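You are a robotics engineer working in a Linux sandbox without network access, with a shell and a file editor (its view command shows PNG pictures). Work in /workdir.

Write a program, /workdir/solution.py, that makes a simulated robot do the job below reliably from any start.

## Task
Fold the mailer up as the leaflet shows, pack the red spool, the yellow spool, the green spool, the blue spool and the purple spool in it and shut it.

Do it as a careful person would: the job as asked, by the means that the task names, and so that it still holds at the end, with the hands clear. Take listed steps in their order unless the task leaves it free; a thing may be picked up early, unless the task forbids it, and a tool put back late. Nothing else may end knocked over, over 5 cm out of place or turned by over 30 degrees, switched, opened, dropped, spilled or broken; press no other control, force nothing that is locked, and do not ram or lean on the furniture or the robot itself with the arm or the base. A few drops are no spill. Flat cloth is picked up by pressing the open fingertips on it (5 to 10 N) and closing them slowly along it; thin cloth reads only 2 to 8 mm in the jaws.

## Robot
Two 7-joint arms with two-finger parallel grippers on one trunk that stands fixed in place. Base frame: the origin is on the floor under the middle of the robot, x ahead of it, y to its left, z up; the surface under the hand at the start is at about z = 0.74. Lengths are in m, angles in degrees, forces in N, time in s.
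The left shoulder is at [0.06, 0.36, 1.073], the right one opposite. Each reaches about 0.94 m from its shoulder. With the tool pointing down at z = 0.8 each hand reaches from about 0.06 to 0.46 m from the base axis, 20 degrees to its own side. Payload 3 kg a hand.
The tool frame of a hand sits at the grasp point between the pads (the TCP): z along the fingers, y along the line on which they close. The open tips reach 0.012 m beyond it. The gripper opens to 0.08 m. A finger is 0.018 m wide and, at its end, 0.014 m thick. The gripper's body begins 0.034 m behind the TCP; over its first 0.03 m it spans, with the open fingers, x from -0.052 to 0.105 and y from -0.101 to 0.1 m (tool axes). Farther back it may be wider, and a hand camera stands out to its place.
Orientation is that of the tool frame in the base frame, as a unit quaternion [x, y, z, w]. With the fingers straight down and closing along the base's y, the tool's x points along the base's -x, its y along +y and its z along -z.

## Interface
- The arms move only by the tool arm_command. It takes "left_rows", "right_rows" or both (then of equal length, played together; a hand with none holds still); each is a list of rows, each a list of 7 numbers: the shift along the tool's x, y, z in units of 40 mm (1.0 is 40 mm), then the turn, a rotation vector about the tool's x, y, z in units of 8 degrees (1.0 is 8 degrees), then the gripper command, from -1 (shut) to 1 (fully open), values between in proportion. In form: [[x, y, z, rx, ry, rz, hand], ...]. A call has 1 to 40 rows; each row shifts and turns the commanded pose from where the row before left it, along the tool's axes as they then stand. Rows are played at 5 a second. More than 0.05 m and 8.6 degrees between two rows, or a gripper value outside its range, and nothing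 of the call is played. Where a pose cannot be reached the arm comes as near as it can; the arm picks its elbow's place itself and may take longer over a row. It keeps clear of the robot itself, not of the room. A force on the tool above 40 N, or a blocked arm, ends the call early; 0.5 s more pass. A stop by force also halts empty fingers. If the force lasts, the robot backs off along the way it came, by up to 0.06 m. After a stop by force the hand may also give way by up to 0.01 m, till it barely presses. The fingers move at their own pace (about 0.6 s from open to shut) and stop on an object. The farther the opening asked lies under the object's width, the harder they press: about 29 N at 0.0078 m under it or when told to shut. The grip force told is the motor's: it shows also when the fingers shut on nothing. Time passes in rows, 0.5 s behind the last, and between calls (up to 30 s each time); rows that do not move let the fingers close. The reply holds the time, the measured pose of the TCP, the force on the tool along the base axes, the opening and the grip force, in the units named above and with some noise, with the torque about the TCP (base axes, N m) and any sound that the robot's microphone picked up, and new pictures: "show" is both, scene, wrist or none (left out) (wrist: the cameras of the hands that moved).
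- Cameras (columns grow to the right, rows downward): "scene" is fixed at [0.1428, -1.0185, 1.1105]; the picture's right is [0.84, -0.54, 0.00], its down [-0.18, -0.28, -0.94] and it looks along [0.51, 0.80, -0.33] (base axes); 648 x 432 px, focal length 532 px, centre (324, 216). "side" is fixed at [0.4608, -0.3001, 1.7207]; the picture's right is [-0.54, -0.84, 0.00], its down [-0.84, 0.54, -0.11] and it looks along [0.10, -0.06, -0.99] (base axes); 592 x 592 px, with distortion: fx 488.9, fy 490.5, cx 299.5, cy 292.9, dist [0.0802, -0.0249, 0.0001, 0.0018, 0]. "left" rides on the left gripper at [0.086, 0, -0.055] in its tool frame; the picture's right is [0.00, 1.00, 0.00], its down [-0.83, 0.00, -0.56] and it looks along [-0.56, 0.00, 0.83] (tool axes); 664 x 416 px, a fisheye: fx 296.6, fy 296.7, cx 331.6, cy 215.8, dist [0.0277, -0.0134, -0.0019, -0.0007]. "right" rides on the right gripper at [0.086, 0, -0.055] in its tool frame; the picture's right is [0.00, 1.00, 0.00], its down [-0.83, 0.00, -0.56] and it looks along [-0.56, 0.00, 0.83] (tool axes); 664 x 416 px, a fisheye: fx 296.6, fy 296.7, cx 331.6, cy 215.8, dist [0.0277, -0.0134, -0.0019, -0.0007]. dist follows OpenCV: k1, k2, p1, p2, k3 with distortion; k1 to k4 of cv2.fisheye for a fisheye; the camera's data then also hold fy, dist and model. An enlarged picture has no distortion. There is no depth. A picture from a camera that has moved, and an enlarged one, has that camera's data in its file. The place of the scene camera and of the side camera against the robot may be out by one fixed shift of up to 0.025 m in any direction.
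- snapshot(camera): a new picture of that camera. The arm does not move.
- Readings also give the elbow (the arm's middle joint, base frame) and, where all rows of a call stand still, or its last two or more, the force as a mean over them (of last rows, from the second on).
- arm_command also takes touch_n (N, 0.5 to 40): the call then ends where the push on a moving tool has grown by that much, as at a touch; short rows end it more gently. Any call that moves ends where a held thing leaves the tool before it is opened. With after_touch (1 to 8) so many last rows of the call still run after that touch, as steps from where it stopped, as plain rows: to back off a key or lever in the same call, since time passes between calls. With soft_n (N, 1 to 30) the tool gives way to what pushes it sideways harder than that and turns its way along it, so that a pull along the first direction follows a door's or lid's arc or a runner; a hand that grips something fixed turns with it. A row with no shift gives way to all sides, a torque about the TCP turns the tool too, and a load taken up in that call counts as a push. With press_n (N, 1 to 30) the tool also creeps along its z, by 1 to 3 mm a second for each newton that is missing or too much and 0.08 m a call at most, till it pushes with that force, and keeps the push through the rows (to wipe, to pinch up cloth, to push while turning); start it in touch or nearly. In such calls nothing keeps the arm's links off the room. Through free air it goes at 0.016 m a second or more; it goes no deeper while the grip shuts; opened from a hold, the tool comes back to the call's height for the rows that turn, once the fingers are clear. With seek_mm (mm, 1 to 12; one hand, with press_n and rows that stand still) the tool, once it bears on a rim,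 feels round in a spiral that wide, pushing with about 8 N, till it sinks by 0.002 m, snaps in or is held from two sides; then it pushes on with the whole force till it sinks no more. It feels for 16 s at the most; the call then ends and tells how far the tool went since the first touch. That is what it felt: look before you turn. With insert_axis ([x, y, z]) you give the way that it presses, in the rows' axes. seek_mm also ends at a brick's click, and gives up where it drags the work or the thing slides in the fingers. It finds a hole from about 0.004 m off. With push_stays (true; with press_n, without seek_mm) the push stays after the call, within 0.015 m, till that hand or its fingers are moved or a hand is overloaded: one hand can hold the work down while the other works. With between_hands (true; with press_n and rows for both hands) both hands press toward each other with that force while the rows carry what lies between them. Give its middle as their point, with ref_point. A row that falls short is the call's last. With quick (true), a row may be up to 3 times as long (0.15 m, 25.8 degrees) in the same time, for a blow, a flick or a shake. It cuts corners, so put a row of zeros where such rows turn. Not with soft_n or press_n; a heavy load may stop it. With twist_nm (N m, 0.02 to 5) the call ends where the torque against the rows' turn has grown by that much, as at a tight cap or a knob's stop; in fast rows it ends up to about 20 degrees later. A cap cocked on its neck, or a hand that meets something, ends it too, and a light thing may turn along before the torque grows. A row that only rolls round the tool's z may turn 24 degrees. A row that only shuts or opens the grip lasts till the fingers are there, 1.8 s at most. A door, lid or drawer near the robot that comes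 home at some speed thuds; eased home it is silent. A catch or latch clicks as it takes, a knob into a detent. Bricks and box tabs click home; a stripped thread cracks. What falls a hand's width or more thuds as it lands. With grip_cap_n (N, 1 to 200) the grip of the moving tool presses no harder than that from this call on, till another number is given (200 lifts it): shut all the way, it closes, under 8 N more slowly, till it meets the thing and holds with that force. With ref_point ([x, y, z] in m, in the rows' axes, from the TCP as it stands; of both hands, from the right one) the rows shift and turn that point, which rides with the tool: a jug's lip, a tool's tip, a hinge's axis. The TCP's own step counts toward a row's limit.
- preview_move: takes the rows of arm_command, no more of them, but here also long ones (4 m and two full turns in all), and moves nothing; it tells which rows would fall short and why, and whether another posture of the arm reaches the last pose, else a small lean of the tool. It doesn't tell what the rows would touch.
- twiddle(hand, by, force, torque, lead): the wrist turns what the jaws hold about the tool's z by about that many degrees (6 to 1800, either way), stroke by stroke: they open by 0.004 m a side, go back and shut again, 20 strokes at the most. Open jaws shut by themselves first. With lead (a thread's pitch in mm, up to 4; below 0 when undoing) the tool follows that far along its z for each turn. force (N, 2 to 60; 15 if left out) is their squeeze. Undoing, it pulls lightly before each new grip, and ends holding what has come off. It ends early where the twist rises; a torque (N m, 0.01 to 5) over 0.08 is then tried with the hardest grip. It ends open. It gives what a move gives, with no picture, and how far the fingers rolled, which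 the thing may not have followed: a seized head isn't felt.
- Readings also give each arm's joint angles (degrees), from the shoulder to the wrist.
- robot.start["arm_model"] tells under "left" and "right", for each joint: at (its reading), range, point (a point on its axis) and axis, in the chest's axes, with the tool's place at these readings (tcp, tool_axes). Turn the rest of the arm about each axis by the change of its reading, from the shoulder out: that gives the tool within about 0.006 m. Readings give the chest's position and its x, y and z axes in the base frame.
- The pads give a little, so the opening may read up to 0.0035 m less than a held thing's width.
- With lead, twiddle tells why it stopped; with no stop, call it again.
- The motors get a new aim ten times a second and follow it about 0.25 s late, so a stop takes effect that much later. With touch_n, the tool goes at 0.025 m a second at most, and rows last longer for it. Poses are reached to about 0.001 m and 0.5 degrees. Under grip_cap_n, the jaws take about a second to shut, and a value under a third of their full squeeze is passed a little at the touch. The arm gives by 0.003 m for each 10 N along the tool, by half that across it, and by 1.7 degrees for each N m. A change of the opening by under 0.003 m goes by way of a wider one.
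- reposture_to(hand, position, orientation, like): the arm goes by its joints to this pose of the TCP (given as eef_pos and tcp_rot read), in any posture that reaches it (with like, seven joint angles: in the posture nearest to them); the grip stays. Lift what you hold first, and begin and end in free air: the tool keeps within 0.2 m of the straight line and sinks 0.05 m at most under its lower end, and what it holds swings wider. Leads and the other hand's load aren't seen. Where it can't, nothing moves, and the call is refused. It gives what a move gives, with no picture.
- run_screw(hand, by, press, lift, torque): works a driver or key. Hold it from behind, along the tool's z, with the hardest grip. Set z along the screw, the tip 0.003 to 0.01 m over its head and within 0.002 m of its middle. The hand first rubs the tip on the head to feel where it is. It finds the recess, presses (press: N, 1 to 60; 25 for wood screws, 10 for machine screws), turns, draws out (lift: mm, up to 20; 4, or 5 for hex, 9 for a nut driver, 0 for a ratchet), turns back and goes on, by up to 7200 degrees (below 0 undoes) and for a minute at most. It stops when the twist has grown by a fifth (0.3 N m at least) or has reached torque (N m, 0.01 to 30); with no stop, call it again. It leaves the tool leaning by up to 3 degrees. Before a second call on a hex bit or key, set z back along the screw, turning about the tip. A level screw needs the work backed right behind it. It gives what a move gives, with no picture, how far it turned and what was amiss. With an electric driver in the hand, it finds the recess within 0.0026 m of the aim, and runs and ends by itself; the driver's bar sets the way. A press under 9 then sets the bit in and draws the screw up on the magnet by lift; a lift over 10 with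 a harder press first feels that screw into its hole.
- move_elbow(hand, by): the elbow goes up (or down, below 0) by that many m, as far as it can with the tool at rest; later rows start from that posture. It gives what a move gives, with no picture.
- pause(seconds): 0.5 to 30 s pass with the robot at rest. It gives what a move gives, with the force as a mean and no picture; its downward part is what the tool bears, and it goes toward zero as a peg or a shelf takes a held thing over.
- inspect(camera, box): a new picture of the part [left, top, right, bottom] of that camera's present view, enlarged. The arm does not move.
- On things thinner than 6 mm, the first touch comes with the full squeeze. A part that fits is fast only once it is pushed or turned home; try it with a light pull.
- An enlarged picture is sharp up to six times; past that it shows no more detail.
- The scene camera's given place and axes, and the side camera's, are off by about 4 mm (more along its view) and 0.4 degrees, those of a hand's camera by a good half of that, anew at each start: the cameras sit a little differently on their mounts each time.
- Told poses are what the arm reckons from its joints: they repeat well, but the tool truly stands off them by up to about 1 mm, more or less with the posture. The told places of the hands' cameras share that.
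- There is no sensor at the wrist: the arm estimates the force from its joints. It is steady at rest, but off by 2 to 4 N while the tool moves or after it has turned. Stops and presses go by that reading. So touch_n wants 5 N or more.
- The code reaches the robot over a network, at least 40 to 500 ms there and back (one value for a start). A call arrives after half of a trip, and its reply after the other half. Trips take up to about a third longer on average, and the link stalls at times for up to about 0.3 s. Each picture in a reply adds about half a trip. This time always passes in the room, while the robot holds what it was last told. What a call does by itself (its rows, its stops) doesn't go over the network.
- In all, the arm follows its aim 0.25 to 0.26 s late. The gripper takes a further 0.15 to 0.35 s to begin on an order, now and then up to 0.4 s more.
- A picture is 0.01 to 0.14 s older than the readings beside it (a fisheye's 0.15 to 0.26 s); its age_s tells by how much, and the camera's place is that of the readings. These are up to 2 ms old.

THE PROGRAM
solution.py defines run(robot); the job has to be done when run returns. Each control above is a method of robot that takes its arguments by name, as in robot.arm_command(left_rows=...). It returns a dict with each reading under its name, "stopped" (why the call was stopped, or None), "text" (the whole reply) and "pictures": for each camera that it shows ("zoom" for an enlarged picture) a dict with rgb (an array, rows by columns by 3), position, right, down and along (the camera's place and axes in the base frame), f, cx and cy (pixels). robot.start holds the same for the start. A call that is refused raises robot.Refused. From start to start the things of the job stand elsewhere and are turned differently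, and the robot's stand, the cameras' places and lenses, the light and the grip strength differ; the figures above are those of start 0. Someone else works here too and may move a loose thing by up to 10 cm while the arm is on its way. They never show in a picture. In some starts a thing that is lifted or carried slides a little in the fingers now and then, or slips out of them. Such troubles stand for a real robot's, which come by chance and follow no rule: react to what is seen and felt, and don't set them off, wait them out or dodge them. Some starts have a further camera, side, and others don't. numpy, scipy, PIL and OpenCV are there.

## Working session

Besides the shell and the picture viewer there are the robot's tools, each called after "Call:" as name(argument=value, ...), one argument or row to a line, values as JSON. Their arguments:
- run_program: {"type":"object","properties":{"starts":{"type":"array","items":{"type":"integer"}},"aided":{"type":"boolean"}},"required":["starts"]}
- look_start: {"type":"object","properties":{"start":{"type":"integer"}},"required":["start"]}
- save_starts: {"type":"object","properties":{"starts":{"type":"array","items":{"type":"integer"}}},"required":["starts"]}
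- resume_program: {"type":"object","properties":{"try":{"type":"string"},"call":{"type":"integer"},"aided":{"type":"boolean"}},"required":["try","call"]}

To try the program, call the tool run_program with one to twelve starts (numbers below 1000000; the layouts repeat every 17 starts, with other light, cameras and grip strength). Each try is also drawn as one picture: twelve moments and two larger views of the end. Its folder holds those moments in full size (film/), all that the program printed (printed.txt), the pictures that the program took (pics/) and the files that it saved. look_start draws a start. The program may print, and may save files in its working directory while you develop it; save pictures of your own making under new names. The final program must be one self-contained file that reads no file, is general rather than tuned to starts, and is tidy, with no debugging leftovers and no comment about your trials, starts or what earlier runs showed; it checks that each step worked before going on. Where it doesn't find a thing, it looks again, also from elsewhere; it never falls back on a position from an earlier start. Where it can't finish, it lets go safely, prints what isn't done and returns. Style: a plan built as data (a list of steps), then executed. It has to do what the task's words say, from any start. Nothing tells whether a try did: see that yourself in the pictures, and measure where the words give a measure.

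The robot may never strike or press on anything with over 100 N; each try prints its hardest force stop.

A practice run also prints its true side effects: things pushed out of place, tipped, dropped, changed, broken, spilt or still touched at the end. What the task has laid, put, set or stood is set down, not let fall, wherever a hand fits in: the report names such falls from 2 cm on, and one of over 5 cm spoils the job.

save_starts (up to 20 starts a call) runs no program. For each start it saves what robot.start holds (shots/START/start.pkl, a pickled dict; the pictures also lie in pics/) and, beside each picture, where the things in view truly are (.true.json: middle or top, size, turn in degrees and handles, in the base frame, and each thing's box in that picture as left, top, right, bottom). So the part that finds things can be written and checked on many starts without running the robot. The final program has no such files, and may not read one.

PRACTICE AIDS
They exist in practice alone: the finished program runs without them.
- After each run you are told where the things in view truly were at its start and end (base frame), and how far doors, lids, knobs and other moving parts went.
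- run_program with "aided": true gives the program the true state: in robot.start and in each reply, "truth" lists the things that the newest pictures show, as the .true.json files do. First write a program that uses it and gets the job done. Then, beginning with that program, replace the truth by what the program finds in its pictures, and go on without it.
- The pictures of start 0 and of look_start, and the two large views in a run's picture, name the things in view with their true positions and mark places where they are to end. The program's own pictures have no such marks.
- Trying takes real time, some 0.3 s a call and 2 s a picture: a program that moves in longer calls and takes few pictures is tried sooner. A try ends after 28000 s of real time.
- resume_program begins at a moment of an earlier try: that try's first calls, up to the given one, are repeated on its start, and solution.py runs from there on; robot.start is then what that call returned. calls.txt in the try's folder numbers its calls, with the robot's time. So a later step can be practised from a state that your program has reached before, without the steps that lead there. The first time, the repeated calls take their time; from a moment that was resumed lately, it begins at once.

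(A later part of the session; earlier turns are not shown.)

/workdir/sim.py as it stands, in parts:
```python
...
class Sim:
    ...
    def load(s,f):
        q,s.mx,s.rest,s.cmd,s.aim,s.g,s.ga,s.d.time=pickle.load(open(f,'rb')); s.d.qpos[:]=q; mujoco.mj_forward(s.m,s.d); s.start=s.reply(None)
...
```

```bash
cd /workdir && cat src/core.py src/dev.py e6.py e4.py
```

```text
import numpy as np
import cv2
from scipy.spatial.transform import Rotation

# Lengths are in mm and angles in degrees, unless a name says otherwise.
HANDS = ("left", "right")
OTHER = {"left": "right", "right": "left"}
SIDE = {"left": -1, "right": 1}
TABLE_Z = 740.0
TIP = 12.0            # the fingertips stand this far beyond the TCP
FINGER_HALF = 9.0     # half a finger's width
FINGER = 14.5         # a finger's thickness at its end
UP = np.array([0.0, 0.0, 1.0])


class Trouble(Exception):
    """A step could not be done."""


def cos(a):
    return np.cos(np.radians(a))


def sin(a):
    return np.sin(np.radians(a))


def turn(vector):
    return Rotation.from_rotvec(vector, degrees=True).as_matrix()


def tool_axes(yaw, lean):
    """Fingers down, turned by yaw from 'camera toward the robot', the wrist leaning along lean."""
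    return turn([-lean[1], lean[0], 0]) @ turn([0, 0, yaw]) @ np.diag([-1.0, 1.0, -1.0])


def aim(tip, yaw=0.0, lean=(0.0, 0.0), opening=0.0):
    """An aim for a hand: the point between its fingertips, its yaw and lean, and its opening."""
    return np.array([*tip, yaw, *lean, opening], float)


def raised(a, by):
    return a + [0, 0, by, 0, 0, 0, 0]


def at_height(a, z):
    return raised(a, TABLE_Z + z - a[2])


def opened(a, opening):
    return np.array([*a[:6], opening])


def tcp_of(a):
    axes = tool_axes(a[3], a[4:6])
    return a[:3] - TIP * axes[:, 2], axes


class Arms:
    """Turns lists of aims into rows, and keeps the newest readings."""

    def __init__(self, robot):
        self.robot = robot
        self.reading = dict(robot.start)
        self.aim = {hand: aim([0, 0, 0], 55 * SIDE[hand], opening=self.opening(hand)) for hand in HANDS}
        for hand in HANDS:
            self.aim[hand] = self.measured(hand)

    def note(self, reply):
        self.reading.update(reply)
        return reply

    def opening(self, hand):
        return 1000 * self.reading[hand + "_opening"]

    def force(self, hand):
        return np.array(self.reading[hand + "_wrist_force"])

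    def measured(self, hand):
        """Where the hand is, as an aim."""
        axes = Rotation.from_quat(self.reading[hand + "_tcp_rot"]).as_matrix()
        back = -axes[:, 2]
        flat = np.hypot(*back[:2])
        lean = back[:2] / max(flat, 1e-9) * np.degrees(np.arctan2(flat, back[2]))
        x = turn([lean[1], -lean[0], 0]) @ axes[:, 0]
        near = self.aim[hand][3]
        yaw = near + (np.degrees(np.arctan2(-x[1], -x[0])) - near + 180) % 360 - 180
        tip = 1000 * np.array(self.reading[hand + "_eef_pos"]) + TIP * axes[:, 2]
        return aim(tip, yaw, lean, self.aim[hand][6])

    def trim(self, *hands):
        """In free air: take the measured place as the commanded one, which cancels drift."""
        for hand in hands:
            self.aim[hand][:3] = self.measured(hand)[:3]

    def move(self, paths, step=40.0, **options):
        """Play {hand: [aim, ...]} together. Returns why it was stopped, or None."""
        tracks = {hand: [self.aim[hand]] for hand in paths}
        for i in range(max(map(len, paths.values()))):
            goals = {hand: path[min(i, len(path) - 1)] for hand, path in paths.items()}
            gaps = [goals[hand] - tracks[hand][-1] for hand in paths]
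            count = max(max(np.linalg.norm(g[:3]) / step, np.linalg.norm(g[3:6]) / 7.6) for g in gaps)
            for hand in paths:
                tracks[hand] += list(np.linspace(tracks[hand][-1], goals[hand], max(1, int(np.ceil(count))) + 1)[1:])
        for first in range(0, len(tracks[hand]) - 1, 40):
            parts = {hand: track[first:first + 41] for hand, track in tracks.items()}
            rows = {hand + "_rows": self.rows(part) for hand, part in parts.items()}
            stopped = self.note(self.robot.arm_command(**rows, **options))["stopped"]
            for hand, part in parts.items():
                self.aim[hand] = part[-1].copy()
                if stopped:
                    here = self.measured(hand)[:3]
                    self.aim[hand] = min(part, key=lambda a: np.linalg.norm(a[:3] - here))
                    self.aim[hand] = self.measured(hand)
            if stopped:
                return stopped
        return None

    @staticmethod
    def rows(track):
        rows = []
        for a, b in zip(track, track[1:]):
            (p, axes), (q, next_axes) = tcp_of(a), tcp_of(b)
            twist = Rotation.from_matrix(axes.T @ next_axes).as_rotvec(degrees=True)
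            rows.append([float(v) for v in (*axes.T @ (q - p) / 40, *twist / 8, np.clip(b[6] / 40 - 1, -1, 1))])
        return rows

    def wait(self, seconds):
        self.note(self.robot.pause(seconds=seconds))


class Frame:
    """The mailer's own axes: from the middle of its floor, y toward the lid, x to the robot's right."""

    def __init__(self, x, y, heading):
        self.pose = np.array([x, y, heading], float)
        self.origin = np.array([x, y, TABLE_Z])
        self.lid_away = cos(heading) > 0
        self.skew = (heading + 90) % 180 - 90
        right = [sin(self.skew), -cos(self.skew), 0]
        self.axes = np.array([right, [cos(heading), sin(heading), 0], UP]).T

    def to_base(self, points):
        return self.origin + np.asarray(points, float) @ self.axes.T

    def from_base(self, points):
        return (points - self.origin) @ self.axes

    def aim(self, hand, point, camera=90.0, lean=(0, 0), opening=0.0, contact=(0, 0)):
        """Aim that puts the fingertip's point contact (told for the upright hand) at point.

        The hand's camera stands toward the mailer's front at 0, outward at 90, toward the lid at 180.
        """
        yaw = self.skew + SIDE[hand] * (camera if self.lid_away else 180 - camera)
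        lean = self.axes[:2, :2] @ lean
        offset = turn([-lean[1], lean[0], 0]) @ self.axes @ [*contact, 0]
        return aim(self.to_base(point) - offset, yaw, lean, opening)

# ---- development helpers (aided) ----
np.set_printoptions(precision=1,suppress=True,linewidth=200)
TR={}; FRESH=[]; LOG=[]
def log(*a):
    s=' '.join(str(x) for x in a)
    if globals().get('LOCAL'): print(s)
    else: open('log.txt','a').write(s+'\n')
def _take(r):
    if r.get('truth'):
        FRESH[:]=[t['name'] for t in r['truth']]
        for t in r['truth']: TR[t['name']]=t
_note=Arms.note
def note(self,r):
    _take(r)
    if r.get('stopped') and 'as was asked' not in r['stopped']: log('  STOP',r['stopped'][:200])
    extra=[l for l in r.get('text','').split('\n') if l and not l.startswith(('t:','left_','right_','chest','left joints','right joints','stopped in','stops so far')) and 'times; it has' not in l]
    if extra: log('  TEXT',' / '.join(extra)[:300])
    return _note(self,r)
Arms.note=note
def true_frame():
    m=TR['mailer']; c=np.array(m['centre'][:2])*1e3; a=m['yaw']
    ref={'back wall':(0,66.5),'front wall':(0,-66.5),'left side':(-91.5,0),'right side':(91.5,0)}
    R=turn([0,0,a])[:2,:2]
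    cs=[c]+[np.array(TR['mailer '+k]['pivot'][:2])*1e3-R@v for k,v in ref.items() if 'mailer '+k in FRESH and 'pivot' in TR['mailer '+k]]
    return Frame(*np.mean(cs,0),a+90)
def angles():
    m=TR.get('mailer')
    if not m: return ''
    return ' '.join(f"{''.join(w[0] for w in k.split()[1:])}={v['now']:.0f}" for k,v in sorted(TR.items()) if 'now' in v and k in FRESH and abs(v['now'])>.6)+f" |{m['centre'][0]*1e3:.0f},{m['centre'][1]*1e3:.0f},{m['centre'][2]*1e3-740:.0f} y{m['yaw']:.0f} t{m['tilt']}"
def state(arms,fr,tag,*hands):
    log(f"{arms.reading['t']:.1f} {tag}: {angles()}",*[f"{h[0]}@{fr.from_base(arms.measured(h)[:3])} d{(arms.measured(h)-arms.aim[h])[:3]@fr.axes} F{(arms.force(h)@fr.axes).round()} o{arms.opening(h):.0f}" for h in hands])
_CAM={}
def zoom(arms,cam,p,half):
    if globals().get('LOCAL'): return
    if cam not in _CAM: _CAM[cam]=arms.robot.start['pictures'].get(cam) or arms.robot.snapshot(camera=cam)['pictures'][cam]
    c=_CAM[cam]; d=np.array(p)/1e3-c['position']; z=d@c['along']; u=d@c['right']/z*c['f']+c['cx']; v=d@c['down']/z*c['f']+c['cy']; w=half/1e3/z*c['f']; Hh,Ww=c['rgb'].shape[:2]; k=Hh/Ww
    arms.robot.inspect(camera=cam,box=[int(max(0,u-w)),int(max(0,v-w*k)),int(min(Ww,u+w)),int(min(Hh,v+w*k))])
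def run(robot):
    A=Arms(robot); _take(robot.start); fr=true_frame()
    def pinch(tag,h,cap,sq,zp,push,top=50,hinge=(91.5,0),n=(1,0),L=45,cam=0,roll0=-1.2):
        fr=true_frame()
        hinge=np.array(hinge,float); n=np.array(n,float)
        at=lambda r,z,roll,g,o:fr.aim(h,(*(hinge+n*r),z),cam,lean=-n*roll,contact=-n*(g/2+FINGER),opening=o)
        G=76; r0=L-2-G-FINGER; o=G-sq
        A.move({h:[at(r0+7,20,-2.6,G,G),at(r0+7,10,-2.6,G,G)]}); A.trim(h)
        A.move({h:[at(r0+d,z,-2.6,G,G) for d,z in ((7,7),(7,5.),(3.5,5.),(0,5.),(0,5.))]+[at(r0,z,roll0,G,G) for z in (2,-1,-4,zp)]})
        A.move({h:[at(r0-push,zp,roll0,G,o)]},grip_cap_n=cap); state(A,fr,tag+' shut',h); log(A.reading[h+'_finger_force'],A.opening(h))
        g=A.opening(h); r=r0+(G-g)/2; back=g+FINGER-L
        def rolled(a):
            e=np.array([back+L*cos(a)+1.4*sin(a),L*sin(a)-1.4*cos(a)-1.4+.7])
            return at(r-push,zp,max(roll0,np.degrees(np.arctan2(e[1],e[0]))),np.hypot(*e)-FINGER,o)
        for As in (np.arange(3,22,3),np.arange(25,top+1,5)):
            A.move({h:[rolled(a) for a in As]}); state(A,fr,f' {As[-1]}',h); log('   ',A.reading[h+'_finger_force'],A.measured(h)[4:6]@fr.axes[:2,:2])
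        A.move({h:[raised(A.aim[h],5-zp),opened(raised(A.aim[h],5-zp),80),at(r0+5,8,0,80,80)]},grip_cap_n=200); state(A,fr,' rel',h)
        return TR['mailer right side']['now']>10
    if not (pinch('a','right',15,76,-9,2) or pinch('b','right',200,12,-11,2,40) or pinch('c','right',20,76,-11,3)): return
    fr=true_frame()
    h='right'
    A.move({h:[fr.aim(h,(91.5,0,4.5),0,opening=80),fr.aim(h,(91.5,0,4.5),0,opening=0)]}); state(A,fr,'grip',h)
    if TR['mailer right side']['now']<60: return
    to=Frame(500,-200,0)
    A.move({h:[to.aim(h,(91.5,0,5),0,opening=0)]},step=15); state(A,to,'slid',h)
    A.move({h:[to.aim(h,(91.5,0,5),0,opening=70),to.aim(h,(101.5,0,6),0,opening=70),to.aim(h,(101.5,0,60),0,opening=70)]}); state(A,to,'up',h)
    fr=true_frame(); log(fr.pose)
    def hold(h,x,y,cam=90):
        A.move({h:[fr.aim(h,(x,y,z),cam) for z in (25,10,6,3,0,-4)]}); state(A,fr,'hold',h)
    def stroke(tag,h,hinge,n,L,cam,reach,top,roll=0,dl=3.5,z0=0):
        hinge=np.array(hinge,float); n=np.array(n,float)
        at=lambda r,z,l=0:fr.aim(h,(*(hinge+n*r),z),cam,lean=-n*l,contact=-n*reach)
        A.move({h:[at(L+7,60),at(L+7,6)]}); A.trim(h)
        A.move({h:[at(L+6,3),at(L+4,z0),at(L,z0),at(L-dl,z0),at(L-dl,z0)]+[at((L-dl)*cos(a),z0+(L-dl)*sin(a),min(roll,a)) for a in np.arange(5,top+1,5)]},step=5); state(A,fr,tag,h)
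        A.move({h:[at((L+4)*cos(a),(L-dl)*sin(a)+3) for a in (top*.66,top*.33,0)]+[at(L+7,60)]}); state(A,fr,' rel')
    A.move({'left':[fr.aim('left',(-150,0,60),0)],'right':[fr.aim('right',(40,0,60))]}); hold('right',40,0); fr=true_frame()
    stroke('C side','left',(-91.5,0),(-1,0),45,0,14.5,45)
    A.move({'right':[fr.aim('right',(40,0,60)),fr.aim('right',(100,-50,60)),fr.aim('right',(0,-180,60))],'left':[A.aim['left'],A.aim['left'],fr.aim('left',(0,35,60),180)]}); hold('left',0,35,180); fr=true_frame()
    stroke('C front','right',(0,-66.5),(0,-1),95.5,90,14.5,45,dl=5)
def run(robot):
    A=Arms(robot); _take(robot.start); fr=true_frame()
    pos=lambda c:np.array(TR[c+' spool']['centre'][:2])*1e3
    A.move({'right':[aim([400,-500,900])],'left':[aim([480,0,900],opening=80)]})
    for c,to in (('purple',(560,80)),('blue',(450,80))):
        p=aim([*pos(c),744],0,opening=65); q=aim([*to,744],0,opening=0)
        A.move({'left':[raised(p,40),p]}); A.move({'left':[opened(p,0)]}); log(c,A.opening('left'))
        A.move({'left':[raised(opened(p,0),15),raised(q,15),q,opened(q,55),raised(opened(q,55),50)]})
    A.move({'left':[aim([450,100,900])],'right':[fr.aim('right',(0,40,60),0,opening=80),fr.aim('right',(0,40,10),0,opening=80)]})
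    A.move({'right':[fr.aim('right',(0,40,0),0,opening=80)]},step=5); state(A,fr,'press','right')
    to=Frame(500,-200,0)
    A.move({'right':[to.aim('right',(0,40,0),0,opening=80)]},step=15); state(A,to,'drag','right')
    A.move({'right':[to.aim('right',(0,40,100),0,opening=80)]}); state(A,to,'up','right')
    fr=true_frame(); log(fr.pose)
    def hold(h,x,y,cam=90):
        A.move({h:[fr.aim(h,(x,y,8),cam),fr.aim(h,(x,y,-4),cam)]},step=12); state(A,fr,'hold',h)
    def stroke(tag,h,hinge,n,L,cam,reach,top,roll=0,dl=3.5,z0=-.3):
        hinge=np.array(hinge,float); n=np.array(n,float)
        at=lambda r,z,l=0:fr.aim(h,(*(hinge+n*r),z),cam,lean=-n*l,contact=-n*reach)
        A.move({h:[at(L+7,60),at(L+7,6)]}); A.trim(h)
        A.move({h:[at(L+5,z0),at(L-dl,z0),at(L-dl,z0)]+[at((L-dl)*cos(a),z0+(L-dl)*sin(a),min(roll,a)) for a in np.arange(5,top+1,5)]},step=5); state(A,fr,tag,h)
        A.move({h:[at((L+4)*cos(a),(L-dl)*sin(a)+2) for a in (top*.66,top*.33,0)]+[at(L+7,60)]}); state(A,fr,' rel')
    A.move({'left':[fr.aim('left',(-40,0,60))],'right':[fr.aim('right',(150,0,60))]}); hold('left',-40,0)
    stroke('A side','right',(91.5,0),(1,0),45,90,9,45)
    A.move({'left':[fr.aim('left',(-40,0,60)),fr.aim('left',(-150,0,60),0)],'right':[fr.aim('right',(150,0,60)),fr.aim('right',(40,0,60))]}); hold('right',40,0); fr=true_frame()
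    stroke('C side','left',(-91.5,0),(-1,0),45,0,14.5,45)
    A.move({'right':[fr.aim('right',(40,0,60)),fr.aim('right',(50,185,60))],'left':[A.aim['left'],fr.aim('left',(-150,185,60))]}); hold('right',50,185); fr=true_frame()
    stroke('A roll wing','left',(-87,185),(-1,0),37.3,90,9,45,roll=8)
    A.move({'right':[fr.aim('right',(50,185,60)),fr.aim('right',(150,0,60)),fr.aim('right',(0,-180,60))],'left':[A.aim['left'],A.aim['left'],fr.aim('left',(0,35,60),180)]}); hold('left',0,35,180); fr=true_frame()
    stroke('C front','right',(0,-66.5),(0,-1),95.5,90,14.5,45,dl=5)
```

```bash
cd /workdir && cat sim.py
```

```text
"""Rough home-made model: floating hands + creased card, with the arm_command interface."""
import mujoco, numpy as np, cv2, pickle
from scipy.spatial import ConvexHull
from scipy.spatial.transform import Rotation as Rot
T=1.4
def rect(x0,x1,y0,y1): return [(x0,y0),(x1,y0),(x1,y1),(x0,y1)]
def mir(ps,s): return [[(s*x,y) for x,y in p] for p in ps]
PAN={'base':(None,None,None,[rect(-91.5,91.5,-58.0,66.5),rect(-91.5,91.5,-66.5,-62.7),rect(-32,32,-62.7,-58.0),rect(68.5,91.5,-62.7,-58.0),rect(-91.5,-68.5,-62.7,-58.0)],0),
 'front wall':('base',(0,-66.5),(-1,0),[rect(-93,93,-111.6,-66.5)],183),'wall top':('front wall',(0,-111.6),(-1,0),[rect(-88.5,88.5,-118.5,-111.6)],177),
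 'inner wall':('wall top',(0,-118.5),(-1,0),[[(-88.5,-118.5),(88.5,-118.5),(86,-161.8),(-86,-161.8)]],177),
 'back wall':('base',(0,66.5),(1,0),[rect(-91.5,91.5,66.5,112)],183),'lid':('back wall',(0,112),(1,0),[rect(-87,87,112,235)],175),
 'lid flap':('lid',(0,235),(1,0),[[(-82.5,235),(82.5,235),(71,271),(-71,271)]],165)}
for n,s in (('left',-1),('right',1)):
    PAN[n+' side']=('base',(s*91.5,0),(0,-s),mir([rect(91.5,136.5,-63.2,63.2)],s),127)
    PAN[n+' back ear']=(n+' side',(0,63.2),(1,0),mir([[(94.6,63.2),(134.7,63.2),(134.7,95.5),(125,115),(94.6,115)]],s),40)
    PAN[n+' front ear']=(n+' side',(0,-63.2),(-1,0),mir([[(94.6,-63.2),(134.7,-63.2),(134.7,-102.5),(125,-122.6),(94.6,-122.6)]],s),40)
    PAN[n+' lid wing']=('lid',(s*87,0),(0,-s),mir([[(87,227),(124.3,213),(124.3,158),(110,134),(95,119),(87,117.5)]],s),110)
COL={'red':(.7,.1,.1),'yellow':(.8,.7,.1),'green':(.1,.5,.2),'blue':(.1,.2,.7),'purple':(.5,.2,.6)}
def build(o,yaw,spools,mu=1.0,mut=.45):
    meshes=[]
    def mesh(v,a):
        meshes.append(f'<mesh name="m{len(meshes)}" vertex="{" ".join(f"{x/1e3:.5f}" for p in v for x in p)}"/>'); return f'<geom type="mesh" mesh="m{len(meshes)-1}" {a}/>'
    def box(x0,x1,y0,y1,z0,z1,a): return f'<geom type="box" pos="{(x0+x1)/2e3} {(y0+y1)/2e3} {(z0+z1)/2e3}" size="{abs(x1-x0)/2e3} {abs(y1-y0)/2e3} {abs(z1-z0)/2e3}" {a}/>'
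    def pan(n):
        par,pv,ax,polys,L=PAN[n]
        s=f'<body name="{n}"'+(f' pos="{o[0]} {o[1]} {.74+T/1e3}" euler="0 0 {yaw}"><freejoint/>' if par is None else f'><joint name="{n}" pos="{pv[0]/1e3} {pv[1]/1e3} 0" axis="{ax[0]} {ax[1]} 0" stiffness=".1" damping="{L*2e-5}" armature="2e-5"/>')
        k=.75+.2*((hash(len(n))*7+ord(n[-1]))%5)/5
        for p in polys: s+=mesh([(x,y,z) for x,y in p for z in(-T,T)],f'density="200" friction=".35" rgba="{k} {k*.93} {k*.75} 1"')
        return s+''.join(pan(c) for c in PAN if PAN[c][0]==n)+'</body>'
    w=pan('base')
    for c,p in spools.items(): w+=f'<body name="{c} spool" pos="{p[0]} {p[1]} .7512"><freejoint/>'+mesh([(19*np.cos(a),19*np.sin(a),z) for a in np.arange(20)*np.pi/10 for z in(-11,11)],f'mass=".015" friction=".5" rgba="{COL[c][0]} {COL[c][1]} {COL[c][2]} 1"')+'</body>'
    eq=''
    for h in('left','right'):
        a=f'mass="0" friction=".6" rgba="{.7 if h=="left" else .95} .85 {.95 if h=="left" else .8} 1"'; dk='mass="0" friction=".6" rgba=".3 .3 .3 1"'
        w+=f'<body name="{h}" gravcomp="1" pos=".45 {.1 if h=="left" else -.5} 1" quat="0 0 1 0"><freejoint name="{h}"/><inertial pos="0 0 0" mass="2" diaginertia=".02 .02 .02"/>'
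        w+=mesh([(sx*x,sy*y,z) for x,y,z in((16,95,-34),(20,101,-44),(28,96,-105)) for sx in(1,-1) for sy in(1,-1)],a)+box(-52,-28,-45,45,-80,-45,dk)
        w+=mesh([(x,y,z) for x,z in((69,-57),(88,-43),(105,-64),(85,-78)) for y in(-13,13)],dk)+mesh([(x,y,z) for x,z in((78,-62),(78,-72),(25,-95),(25,-105)) for y in(-6,6)],dk)
        w+=mesh([(50*np.cos(t),50*np.sin(t),z) for t in np.arange(12)*np.pi/6 for z in(-105,-290)],a)
        for s in(1,-1):
            w+=f'<body name="{h}{s}" gravcomp="1"><joint name="{h}{s}" type="slide" axis="0 {s} 0" damping="150" range="0 .04" stiffness="7400"/><inertial pos="0 0 0" mass=".2" diaginertia="1e-4 1e-4 1e-4"/>'
            prof=[(9,-5.5),(9,9),(6,12)]
            w+=mesh([(sx*x,s*y,z) for x,z in prof for sx in(1,-1) for y in(0,10)],f'mass="0" friction="{mu}" condim="4" rgba=".25 .25 .25 1"')+mesh([(sx*x,s*y,z) for x,z in prof for sx in(1,-1) for y in(10,14.5)],a)
            w+=mesh([(sx*x,s*y,z) for x,y,z in((9,9,-5.5),(9,16,-5.5),(10,20,-24),(10,26,-24)) for sx in(1,-1)],a)+box(-10,10,s*19,s*26,-34,-24,a)+'</body>'
        w+='</body>'; eq+=f'<joint joint1="{h}1" joint2="{h}-1" solref=".003 1" solimp=".99 .999 .001"/>'
    return mujoco.MjModel.from_xml_string(f'<mujoco><option timestep=".001" cone="elliptic" impratio="10" integrator="implicitfast"/><default><geom solref=".003 1" solimp=".98 .999 .0005"/></default><asset>{"".join(meshes)}</asset><worldbody><geom name="table" type="plane" size="2 2 .1" pos="0 0 .74" friction="{mut}"/>{w}</worldbody><equality>{eq}</equality></mujoco>')
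class Sim:
    class Refused(Exception): pass
    def __init__(s,o=(.5,-.2),yaw=-90,spools={},My=1.1,**kw):
        s.m=build(o,yaw,spools,**kw); s.d=mujoco.MjData(s.m); s.spools=spools
        s.J=[n for n in PAN if n!='base']; s.ji=np.array([s.m.joint(n).id for n in s.J]); s.qi=s.m.jnt_qposadr[s.ji]
        s.My=np.array([PAN[n][4] for n in s.J])*My/1e3; s.mx=np.zeros(len(s.J)); s.rest=s.mx.copy()
        s.cmd={};s.aim={};s.g={};s.ga={}
        for h in('left','right'):
            for k in(1,-1): s.d.joint(f'{h}{k}').qpos=.04
        mujoco.mj_forward(s.m,s.d)
        for h in('left','right'): s.cmd[h]=s.aim[h]=(s.d.body(h).xpos.copy(),Rot.from_matrix(s.d.body(h).xmat.reshape(3,3))); s.g[h]=s.ga[h]=.04
        s.F={h:np.zeros(3) for h in s.g}; s.frames=[]; s.touch={}; s.start=s.reply(None); s.fmax=0
    def save(s,f): pickle.dump((s.d.qpos,s.mx,s.rest,s.cmd,s.aim,s.g,s.ga,s.d.time),open(f,'wb'))
    def load(s,f):
        q,s.mx,s.rest,s.cmd,s.aim,s.g,s.ga,s.d.time=pickle.load(open(f,'rb')); s.d.qpos[:]=q; mujoco.mj_forward(s.m,s.d); s.start=s.reply(None)
    def tick(s,tg):
        m,d=s.m,s.d; th=np.degrees(d.qpos[s.qi]); s.mx=np.maximum(s.mx,abs(th)); sb=np.interp(s.mx,[19,66,130,180],[19,35,65,88])
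        s.rest=np.clip(s.rest+(th-s.rest)*.005/70*(s.mx>25),th-sb,th+sb); m.jnt_stiffness[s.ji]=s.My/np.radians(sb); m.qpos_spring[s.qi]=np.radians(s.rest)
        for h in s.g:
            p,R=tg[h]; b=d.body(h); X=b.xmat.reshape(3,3); v=d.joint(h).qvel
            f=X@(np.array([3500,3500,2400])*(X.T@(p-b.xpos))); s.F[h]=-f; E=R@X.T
            d.xfrc_applied[b.id,:3]=f-130*v[:3]; d.xfrc_applied[b.id,3:]=17*np.array([E[2,1]-E[1,2],E[0,2]-E[2,0],E[1,0]-E[0,1]])-1.3*(X@v[3:])
            q=d.joint(h+'1').qpos[0]; s.ga[h]=np.clip(s.ga[h]+np.clip(s.g[h]-s.ga[h],-3.3e-4,3.3e-4),q-.0039,q+.0039)
            for k in(1,-1): m.qpos_spring[m.joint(f'{h}{k}').qposadr]=s.ga[h]
        mujoco.mj_step(m,d,5)
    def arm_command(s,left_rows=None,right_rows=None,touch_n=None,**kw):
        W={h:r for h,r in(('left',left_rows),('right',right_rows)) if r}; n=len(next(iter(W.values()))); F0={h:s.F[h].copy() for h in W}; stop=None
        for i in range(n):
            old=dict(s.cmd); k=40
            for h in W:
                r=np.array(W[h][i]); p,R=s.cmd[h]; assert np.linalg.norm(r[:3])<=1.25 and np.linalg.norm(r[3:6])<=(3 if np.abs(r[[0,1,2,3,4]]).max()<1e-9 else 1.075),r
                s.cmd[h]=(p+R.apply(r[:3]*.04),R*Rot.from_rotvec(r[3:6]*8,degrees=True)); s.g[h]=(r[6]+1)*.02-(.004 if r[6]<=-1 else 0)
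                if touch_n: k=max(k,int(np.linalg.norm(r[:3])*.04/.025/.005))
                if not r[:6].any(): k=max(k,int(abs(s.g[h]-s.ga[h])/3.3e-4))
            a=(np.arange(k)+1)/k; RR={h:(old[h][1]*Rot.from_rotvec(np.outer(a,(old[h][1].inv()*s.cmd[h][1]).as_rotvec()))).as_matrix() for h in old}
            for j in range(k):
                s.tick({h:(old[h][0]+a[j]*(s.cmd[h][0]-old[h][0]),RR[h][j]) for h in old})
                for h in W:
                    s.fmax=max(s.fmax,np.linalg.norm(s.F[h]))
                    if np.linalg.norm(s.F[h])>40: stop=f'{h} row {i} the force on the tool passed its limit'
                    if touch_n and np.linalg.norm(s.F[h]-F0[h])>touch_n: stop='the force on the tool changed by as much as was asked'
                if stop: break
            s.contacts(); s.frames.append((s.d.time,s.d.qpos.copy()))
            if stop:
                for h in W: s.cmd[h]=(s.d.body(h).xpos.copy(),Rot.from_matrix(RR[h][j]))
                break
        tg={h:(p,R.as_matrix()) for h,(p,R) in s.cmd.items()}
        for j in range(130): s.tick(tg)
        s.frames.append((s.d.time,s.d.qpos.copy()))
        return s.reply(stop)
    def contacts(s):
        for c in s.d.contact:
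            n=[s.m.body(s.m.geom_bodyid[g]).name for g in c.geom]
            if n[0] in s.g or n[1] in s.g: s.touch.setdefault(tuple(n),round(s.d.time,1))
    def pause(s,seconds):
        tg={h:(p,R.as_matrix()) for h,(p,R) in s.cmd.items()}
        for j in range(int(seconds/.005)): s.tick(tg)
        return s.reply(None)
    def reply(s,stop):
        d=s.d; r={'stopped':stop,'t':d.time,'text':'','pictures':{}}
        for h in s.g:
            b=d.body(h); r[h+'_eef_pos']=list(b.xpos); r[h+'_tcp_rot']=list(np.roll(b.xquat,-1)); r[h+'_wrist_force']=list(s.F[h]); r[h+'_opening']=2*d.joint(h+'1').qpos[0]
        b=d.body('base'); X=b.xmat.reshape(3,3)
        r['truth']=[dict(name='mailer',centre=list(b.xpos.round(4)),yaw=round(np.degrees(np.arctan2(X[1,0],X[0,0])),1),tilt=round(np.degrees(np.arccos(min(1,X[2,2])))))]+[dict(name='mailer '+n,now=np.degrees(d.joint(n).qpos[0])) for n in s.J]+[dict(name=c+' spool',centre=list(d.body(c+' spool').xpos)) for c in s.spools]
        return r
    def draw(s,q,az,el,c,w=420,h=300,sc=1.15):
        m=s.m; d=mujoco.MjData(m); d.qpos[:]=q; mujoco.mj_kinematics(m,d); az,el=np.radians([az,el])
        al=-np.array([np.cos(az)*np.cos(el),np.sin(az)*np.cos(el),np.sin(el)]); ri=np.array([-np.sin(az),np.cos(az),0]); C=np.array([ri,np.cross(al,ri),al])
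        im=np.full((h,w,3),(60,85,120),'u1'); Z=np.full((h,w),1e9); ID=np.zeros((h,w),'i4'); yy,xx=np.mgrid[:h,:w]
        for g in range(1,m.ngeom):
            if m.geom_type[g]==6: v=np.array([(a,b,e) for a in(1,-1) for b in(1,-1) for e in(1,-1)])*m.geom_size[g]
            else: i=m.geom_dataid[g]; v=m.mesh_vert[m.mesh_vertadr[i]:m.mesh_vertadr[i]+m.mesh_vertnum[i]]
            v=(v@d.geom_xmat[g].reshape(3,3).T+d.geom_xpos[g]-c)@C.T*1e3*sc+[w/2,h/2,0]; H=ConvexHull(v)
            for f,e in zip(H.simplices,H.equations):
                if e[2]>-1e-3: continue
                k=np.zeros((h,w),'u1'); cv2.fillConvexPoly(k,np.round(v[f,:2]*16).astype('i4'),1,shift=4); y,x=np.nonzero(k)
                z=np.clip(-(e[0]*x+e[1]*y+e[3])/e[2],v[f,2].min(),v[f,2].max()); o=z<Z[y,x]; y,x=y[o],x[o]; Z[y,x]=z[o]; ID[y,x]=g
                im[y,x]=m.geom_rgba[g,2::-1]*255*(.65+.35*(e[:3]@[-.4,-.6,-.69]))
        im[(ID!=np.roll(ID,1,0))|(ID!=np.roll(ID,1,1))]//=2
        return im
    def film(s,times,views=((-90,1),),c=(.5,-.2,.8),cols=4,f='tmp/a.png',**kw):
        ts=np.array([t for t,_ in s.frames]); ims=[]
        for t in times:
            t,q=s.frames[np.abs(ts-t).argmin()]
            for v in views: a=s.draw(q,*v,np.array(c),**kw); cv2.putText(a,f'{t:.1f}',(3,14),0,.5,(255,255,255)); ims.append(a)
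        while len(ims)%cols: ims.append(ims[0]*0)
        cv2.imwrite(f,np.vstack([np.hstack(ims[i:i+cols]) for i in range(0,len(ims),cols)]))
```

View /workdir/start0/pics/000_scene.png

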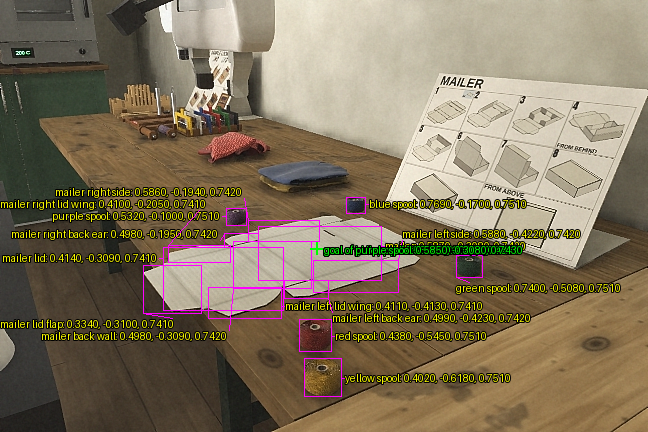

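```bash
cd /workdir && ls runs/002_start0/pics runs/013_start9 runs/013_start9/film shots/9 shots/9/pics; cat runs/008_start9/calls.txt; python3 -c "
import json
d=json.load(open('shots/9/pics/000_scene.true.json'))
for t in (d if isinstance(d,list) else d['things']): print(t)
" | cut -c1-420
```

```text
runs/002_start0/pics:
000_left.json
000_left.png
000_right.json
000_right.png
000_scene.json
000_scene.png
000_side.json
000_side.png
001_zoom.json
001_zoom.png
002_zoom.json
002_zoom.png
003_zoom.json
003_zoom.png
004_zoom.json
004_zoom.png
005_zoom.json
005_zoom.png
006_zoom.json
006_zoom.png
007_zoom.json
007_zoom.png
008_zoom.json
008_zoom.png
009_zoom.json
009_zoom.png
010_zoom.json
010_zoom.png
011_zoom.json
011_zoom.png
012_zoom.json
012_zoom.png
013_zoom.json
013_zoom.png
014_zoom.json
014_zoom.png
015_zoom.json
015_zoom.png
016_zoom.json
016_zoom.png
017_zoom.json
017_zoom.png

runs/013_start9:
calls.txt
film
film.png
log.txt
printed.txt
solution.py

runs/013_start9/film:
00_17s.png
01_24s.png
02_24s.png
03_30s.png
04_37s.png
05_43s.png
06_43s.png
07_49s.png
08_55s.png
09_64s.png
10_64s.png
11_64s.png

shots/9:
pics
start.pkl

shots/9/pics:
000_left.json
000_left.png
000_left.true.json
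000_right.json
000_right.png
000_right.true.json
000_scene.json
000_scene.png
000_scene.true.json
000_side.json
000_side.png
000_side.true.json
1 1.5 s arm_command
2 3.7 s arm_command
3 5.8 s arm_command
4 9.0 s arm_command
5 11.6 s arm_command
6 13.6 s arm_command
7 16.8 s arm_command
8 19.6 s arm_command
9 20.8 s arm_command
10 22.4 s arm_command
11 24.3 s arm_command
12 28.4 s arm_command
13 30.1 s arm_command
14 31.4 s arm_command
15 35.1 s arm_command
16 36.9 s arm_command
17 40.9 s arm_command
18 43.0 s arm_command
19 44.4 s arm_command
20 49.2 s arm_command
21 51.1 s arm_command
22 54.6 s arm_command
23 56.6 s arm_command
24 58.2 s arm_command
25 60.1 s arm_command
26 62.5 s arm_command
27 67.3 s arm_command
28 68.5 s arm_command
29 69.9 s arm_command
30 76.0 s arm_command
31 78.2 s arm_command
{'name': 'mailer', 'centre': [0.538, -0.371, 0.741], 'size': [0.183, 0.133, 0.003], 'yaw': -69.0, 'tilt': 0, 'foot_top_z': [0.74, 0.743], 'box': [297, 253, 438, 332]}
{'name': 'red spool', 'centre': [0.544, -0.568, 0.751], 'size': [0.038, 0.038, 0.022], 'yaw': -3.0, 'tilt': 0, 'foot_top_z': [0.74, 0.762], 'box': [399, 346, 431, 379]}
{'name': 'mailer inside', 'top': [0.539, -0.371, 0.743], 'size': [0.156, 0.096], 'yaw': -69.0}
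{'name': 'yellow spool', 'centre': [0.657, -0.544, 0.751], 'size': [0.038, 0.038, 0.022], 'yaw': -110.0, 'tilt': 0, 'foot_top_z': [0.74, 0.762], 'box': [474, 322, 505, 352]}
{'name': 'green spool', 'centre': [0.42, -0.554, 0.751], 'size': [0.038, 0.038, 0.022], 'yaw': 93.0, 'tilt': 0, 'foot_top_z': [0.74, 0.762], 'box': [298, 354, 330, 387]}
{'name': 'blue spool', 'centre': [0.515, -0.116, 0.751], 'size': [0.038, 0.038, 0.022], 'yaw': 23.0, 'tilt': 0, 'foot_top_z': [0.74, 0.762], 'box': [305, 209, 325, 226]}
{'name': 'purple spool', 'centre': [0.619, -0.074, 0.751], 'size': [0.038, 0.038, 0.022], 'yaw': -94.0, 'tilt': 0, 'foot_top_z': [0.74, 0.762], 'box': [351, 196, 370, 212]}
{'name': 'mailer right front ear', 'centre': [0.492, -0.51, 0.741], 'handles': [[0.47, -0.514, 0.741]], 'moves': 'turns', 'axis': [-0.35, 0.94, 0.0], 'pivot': [0.519, -0.501, 0.741], 'now': -0.0, 'shut_open': [90.0, 0.0], 'box': [334, 331, 388, 360]}
{'name': 'mailer inner wall', 'centre': [0.406, -0.421, 0.741], 'handles': [[0.393, -0.426, 0.741]], 'moves': 'turns', 'axis': [-0.35, 0.94, 0.0], 'pivot': [0.427, -0.413, 0.741], 'now': 0.0, 'shut_open': [90.0, 0.0], 'box': [245, 285, 334, 355]}
{'name': 'mailer wall top', 'centre': [0.43, -0.412, 0.741], 'moves': 'turns', 'axis': [-0.35, 0.94, 0.0], 'pivot': [0.433, -0.411, 0.741], 'now': -0.0, 'shut_open': [90.0, 0.0], 'box': [270, 284, 339, 344]}
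{'name': 'mailer left back ear', 'centre': [0.581, -0.233, 0.741], 'handles': [[0.602, -0.235, 0.741]], 'moves': 'turns', 'axis': [0.35, -0.94, 0.0], 'pivot': [0.556, -0.242, 0.741], 'now': 0.0, 'shut_open': [90.0, 0.0], 'box': [348, 238, 384, 253]}
{'name': 'mailer left side', 'centre': [0.497, -0.264, 0.741], 'moves': 'turns', 'axis': [0.94, 0.35, 0.0], 'pivot': [0.505, -0.286, 0.741], 'now': 0.0, 'shut_open': [90.0, 0.0], 'box': [284, 244, 360, 274]}
{'name': 'mailer front wall', 'centre': [0.454, -0.403, 0.741], 'moves': 'turns', 'axis': [-0.35, 0.94, 0.0], 'pivot': [0.475, -0.395, 0.741], 'now': -0.0, 'shut_open': [90.0, 0.0], 'box': [271, 275, 366, 344]}
{'name': 'mailer right side', 'centre': [0.578, -0.478, 0.741], 'moves': 'turns', 'axis': [-0.94, -0.35, 0.0], 'pivot': [0.57, -0.457, 0.741], 'now': 0.0, 'shut_open': [90.0, 0.0], 'box': [368, 302, 458, 348]}
{'name': 'mailer left lid wing', 'centre': [0.666, -0.212, 0.741], 'handles': [[0.671, -0.197, 0.741]], 'moves': 'turns', 'axis': [0.94, 0.35, 0.0], 'pivot': [0.669, -0.229, 0.741], 'now': 0.0, 'shut_open': [90.0, 0.0], 'box': [385, 225, 433, 246]}
{'name': 'mailer left front ear', 'centre': [0.412, -0.297, 0.741], 'handles': [[0.394, -0.313, 0.741]], 'moves': 'turns', 'axis': [-0.35, 0.94, 0.0], 'pivot': [0.438, -0.286, 0.741], 'now': -0.0, 'shut_open': [90.0, 0.0], 'box': [256, 264, 297, 285]}
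```

```bash
cd /workdir && python3 mont.py 002_start0 'pics/*zoom' 3 600 0 9; cat mont.py
```

```text
runs/002_start0 9
import sys,glob,cv2,numpy as np,os
# usage: mont.py [run|-] pattern cols width [from to]
run=sys.argv[1]; run=sorted(glob.glob('runs/*'))[-1] if run=='-' else glob.glob(f'runs/{run}*')[0]
fs=sorted(glob.glob(f'{run}/{sys.argv[2]}.png')); cols=int(sys.argv[3]); w=int(sys.argv[4])
if len(sys.argv)>5: fs=[fs[int(i)] for i in sys.argv[5].split(',')] if ',' in sys.argv[5] else fs[int(sys.argv[5]):int(sys.argv[6]) if len(sys.argv)>6 else None]
ims=[]
for f in fs:
    a=cv2.imread(f); a=cv2.resize(a,(w,int(a.shape[0]*w/a.shape[1])),interpolation=cv2.INTER_AREA); cv2.putText(a,os.path.basename(f)[:-4],(3,14),0,.45,(0,255,255),1); ims.append(a)
rows=[]
for i in range(0,len(ims),cols):
    r=ims[i:i+cols]; h=max(a.shape[0] for a in r); o=np.zeros((h,w*cols,3),'u1')
    for j,a in enumerate(r): o[:a.shape[0],j*w:j*w+w]=a
    rows.append(o)
cv2.imwrite('tmp/a.png',np.vstack(rows)); print(run,len(fs))
```

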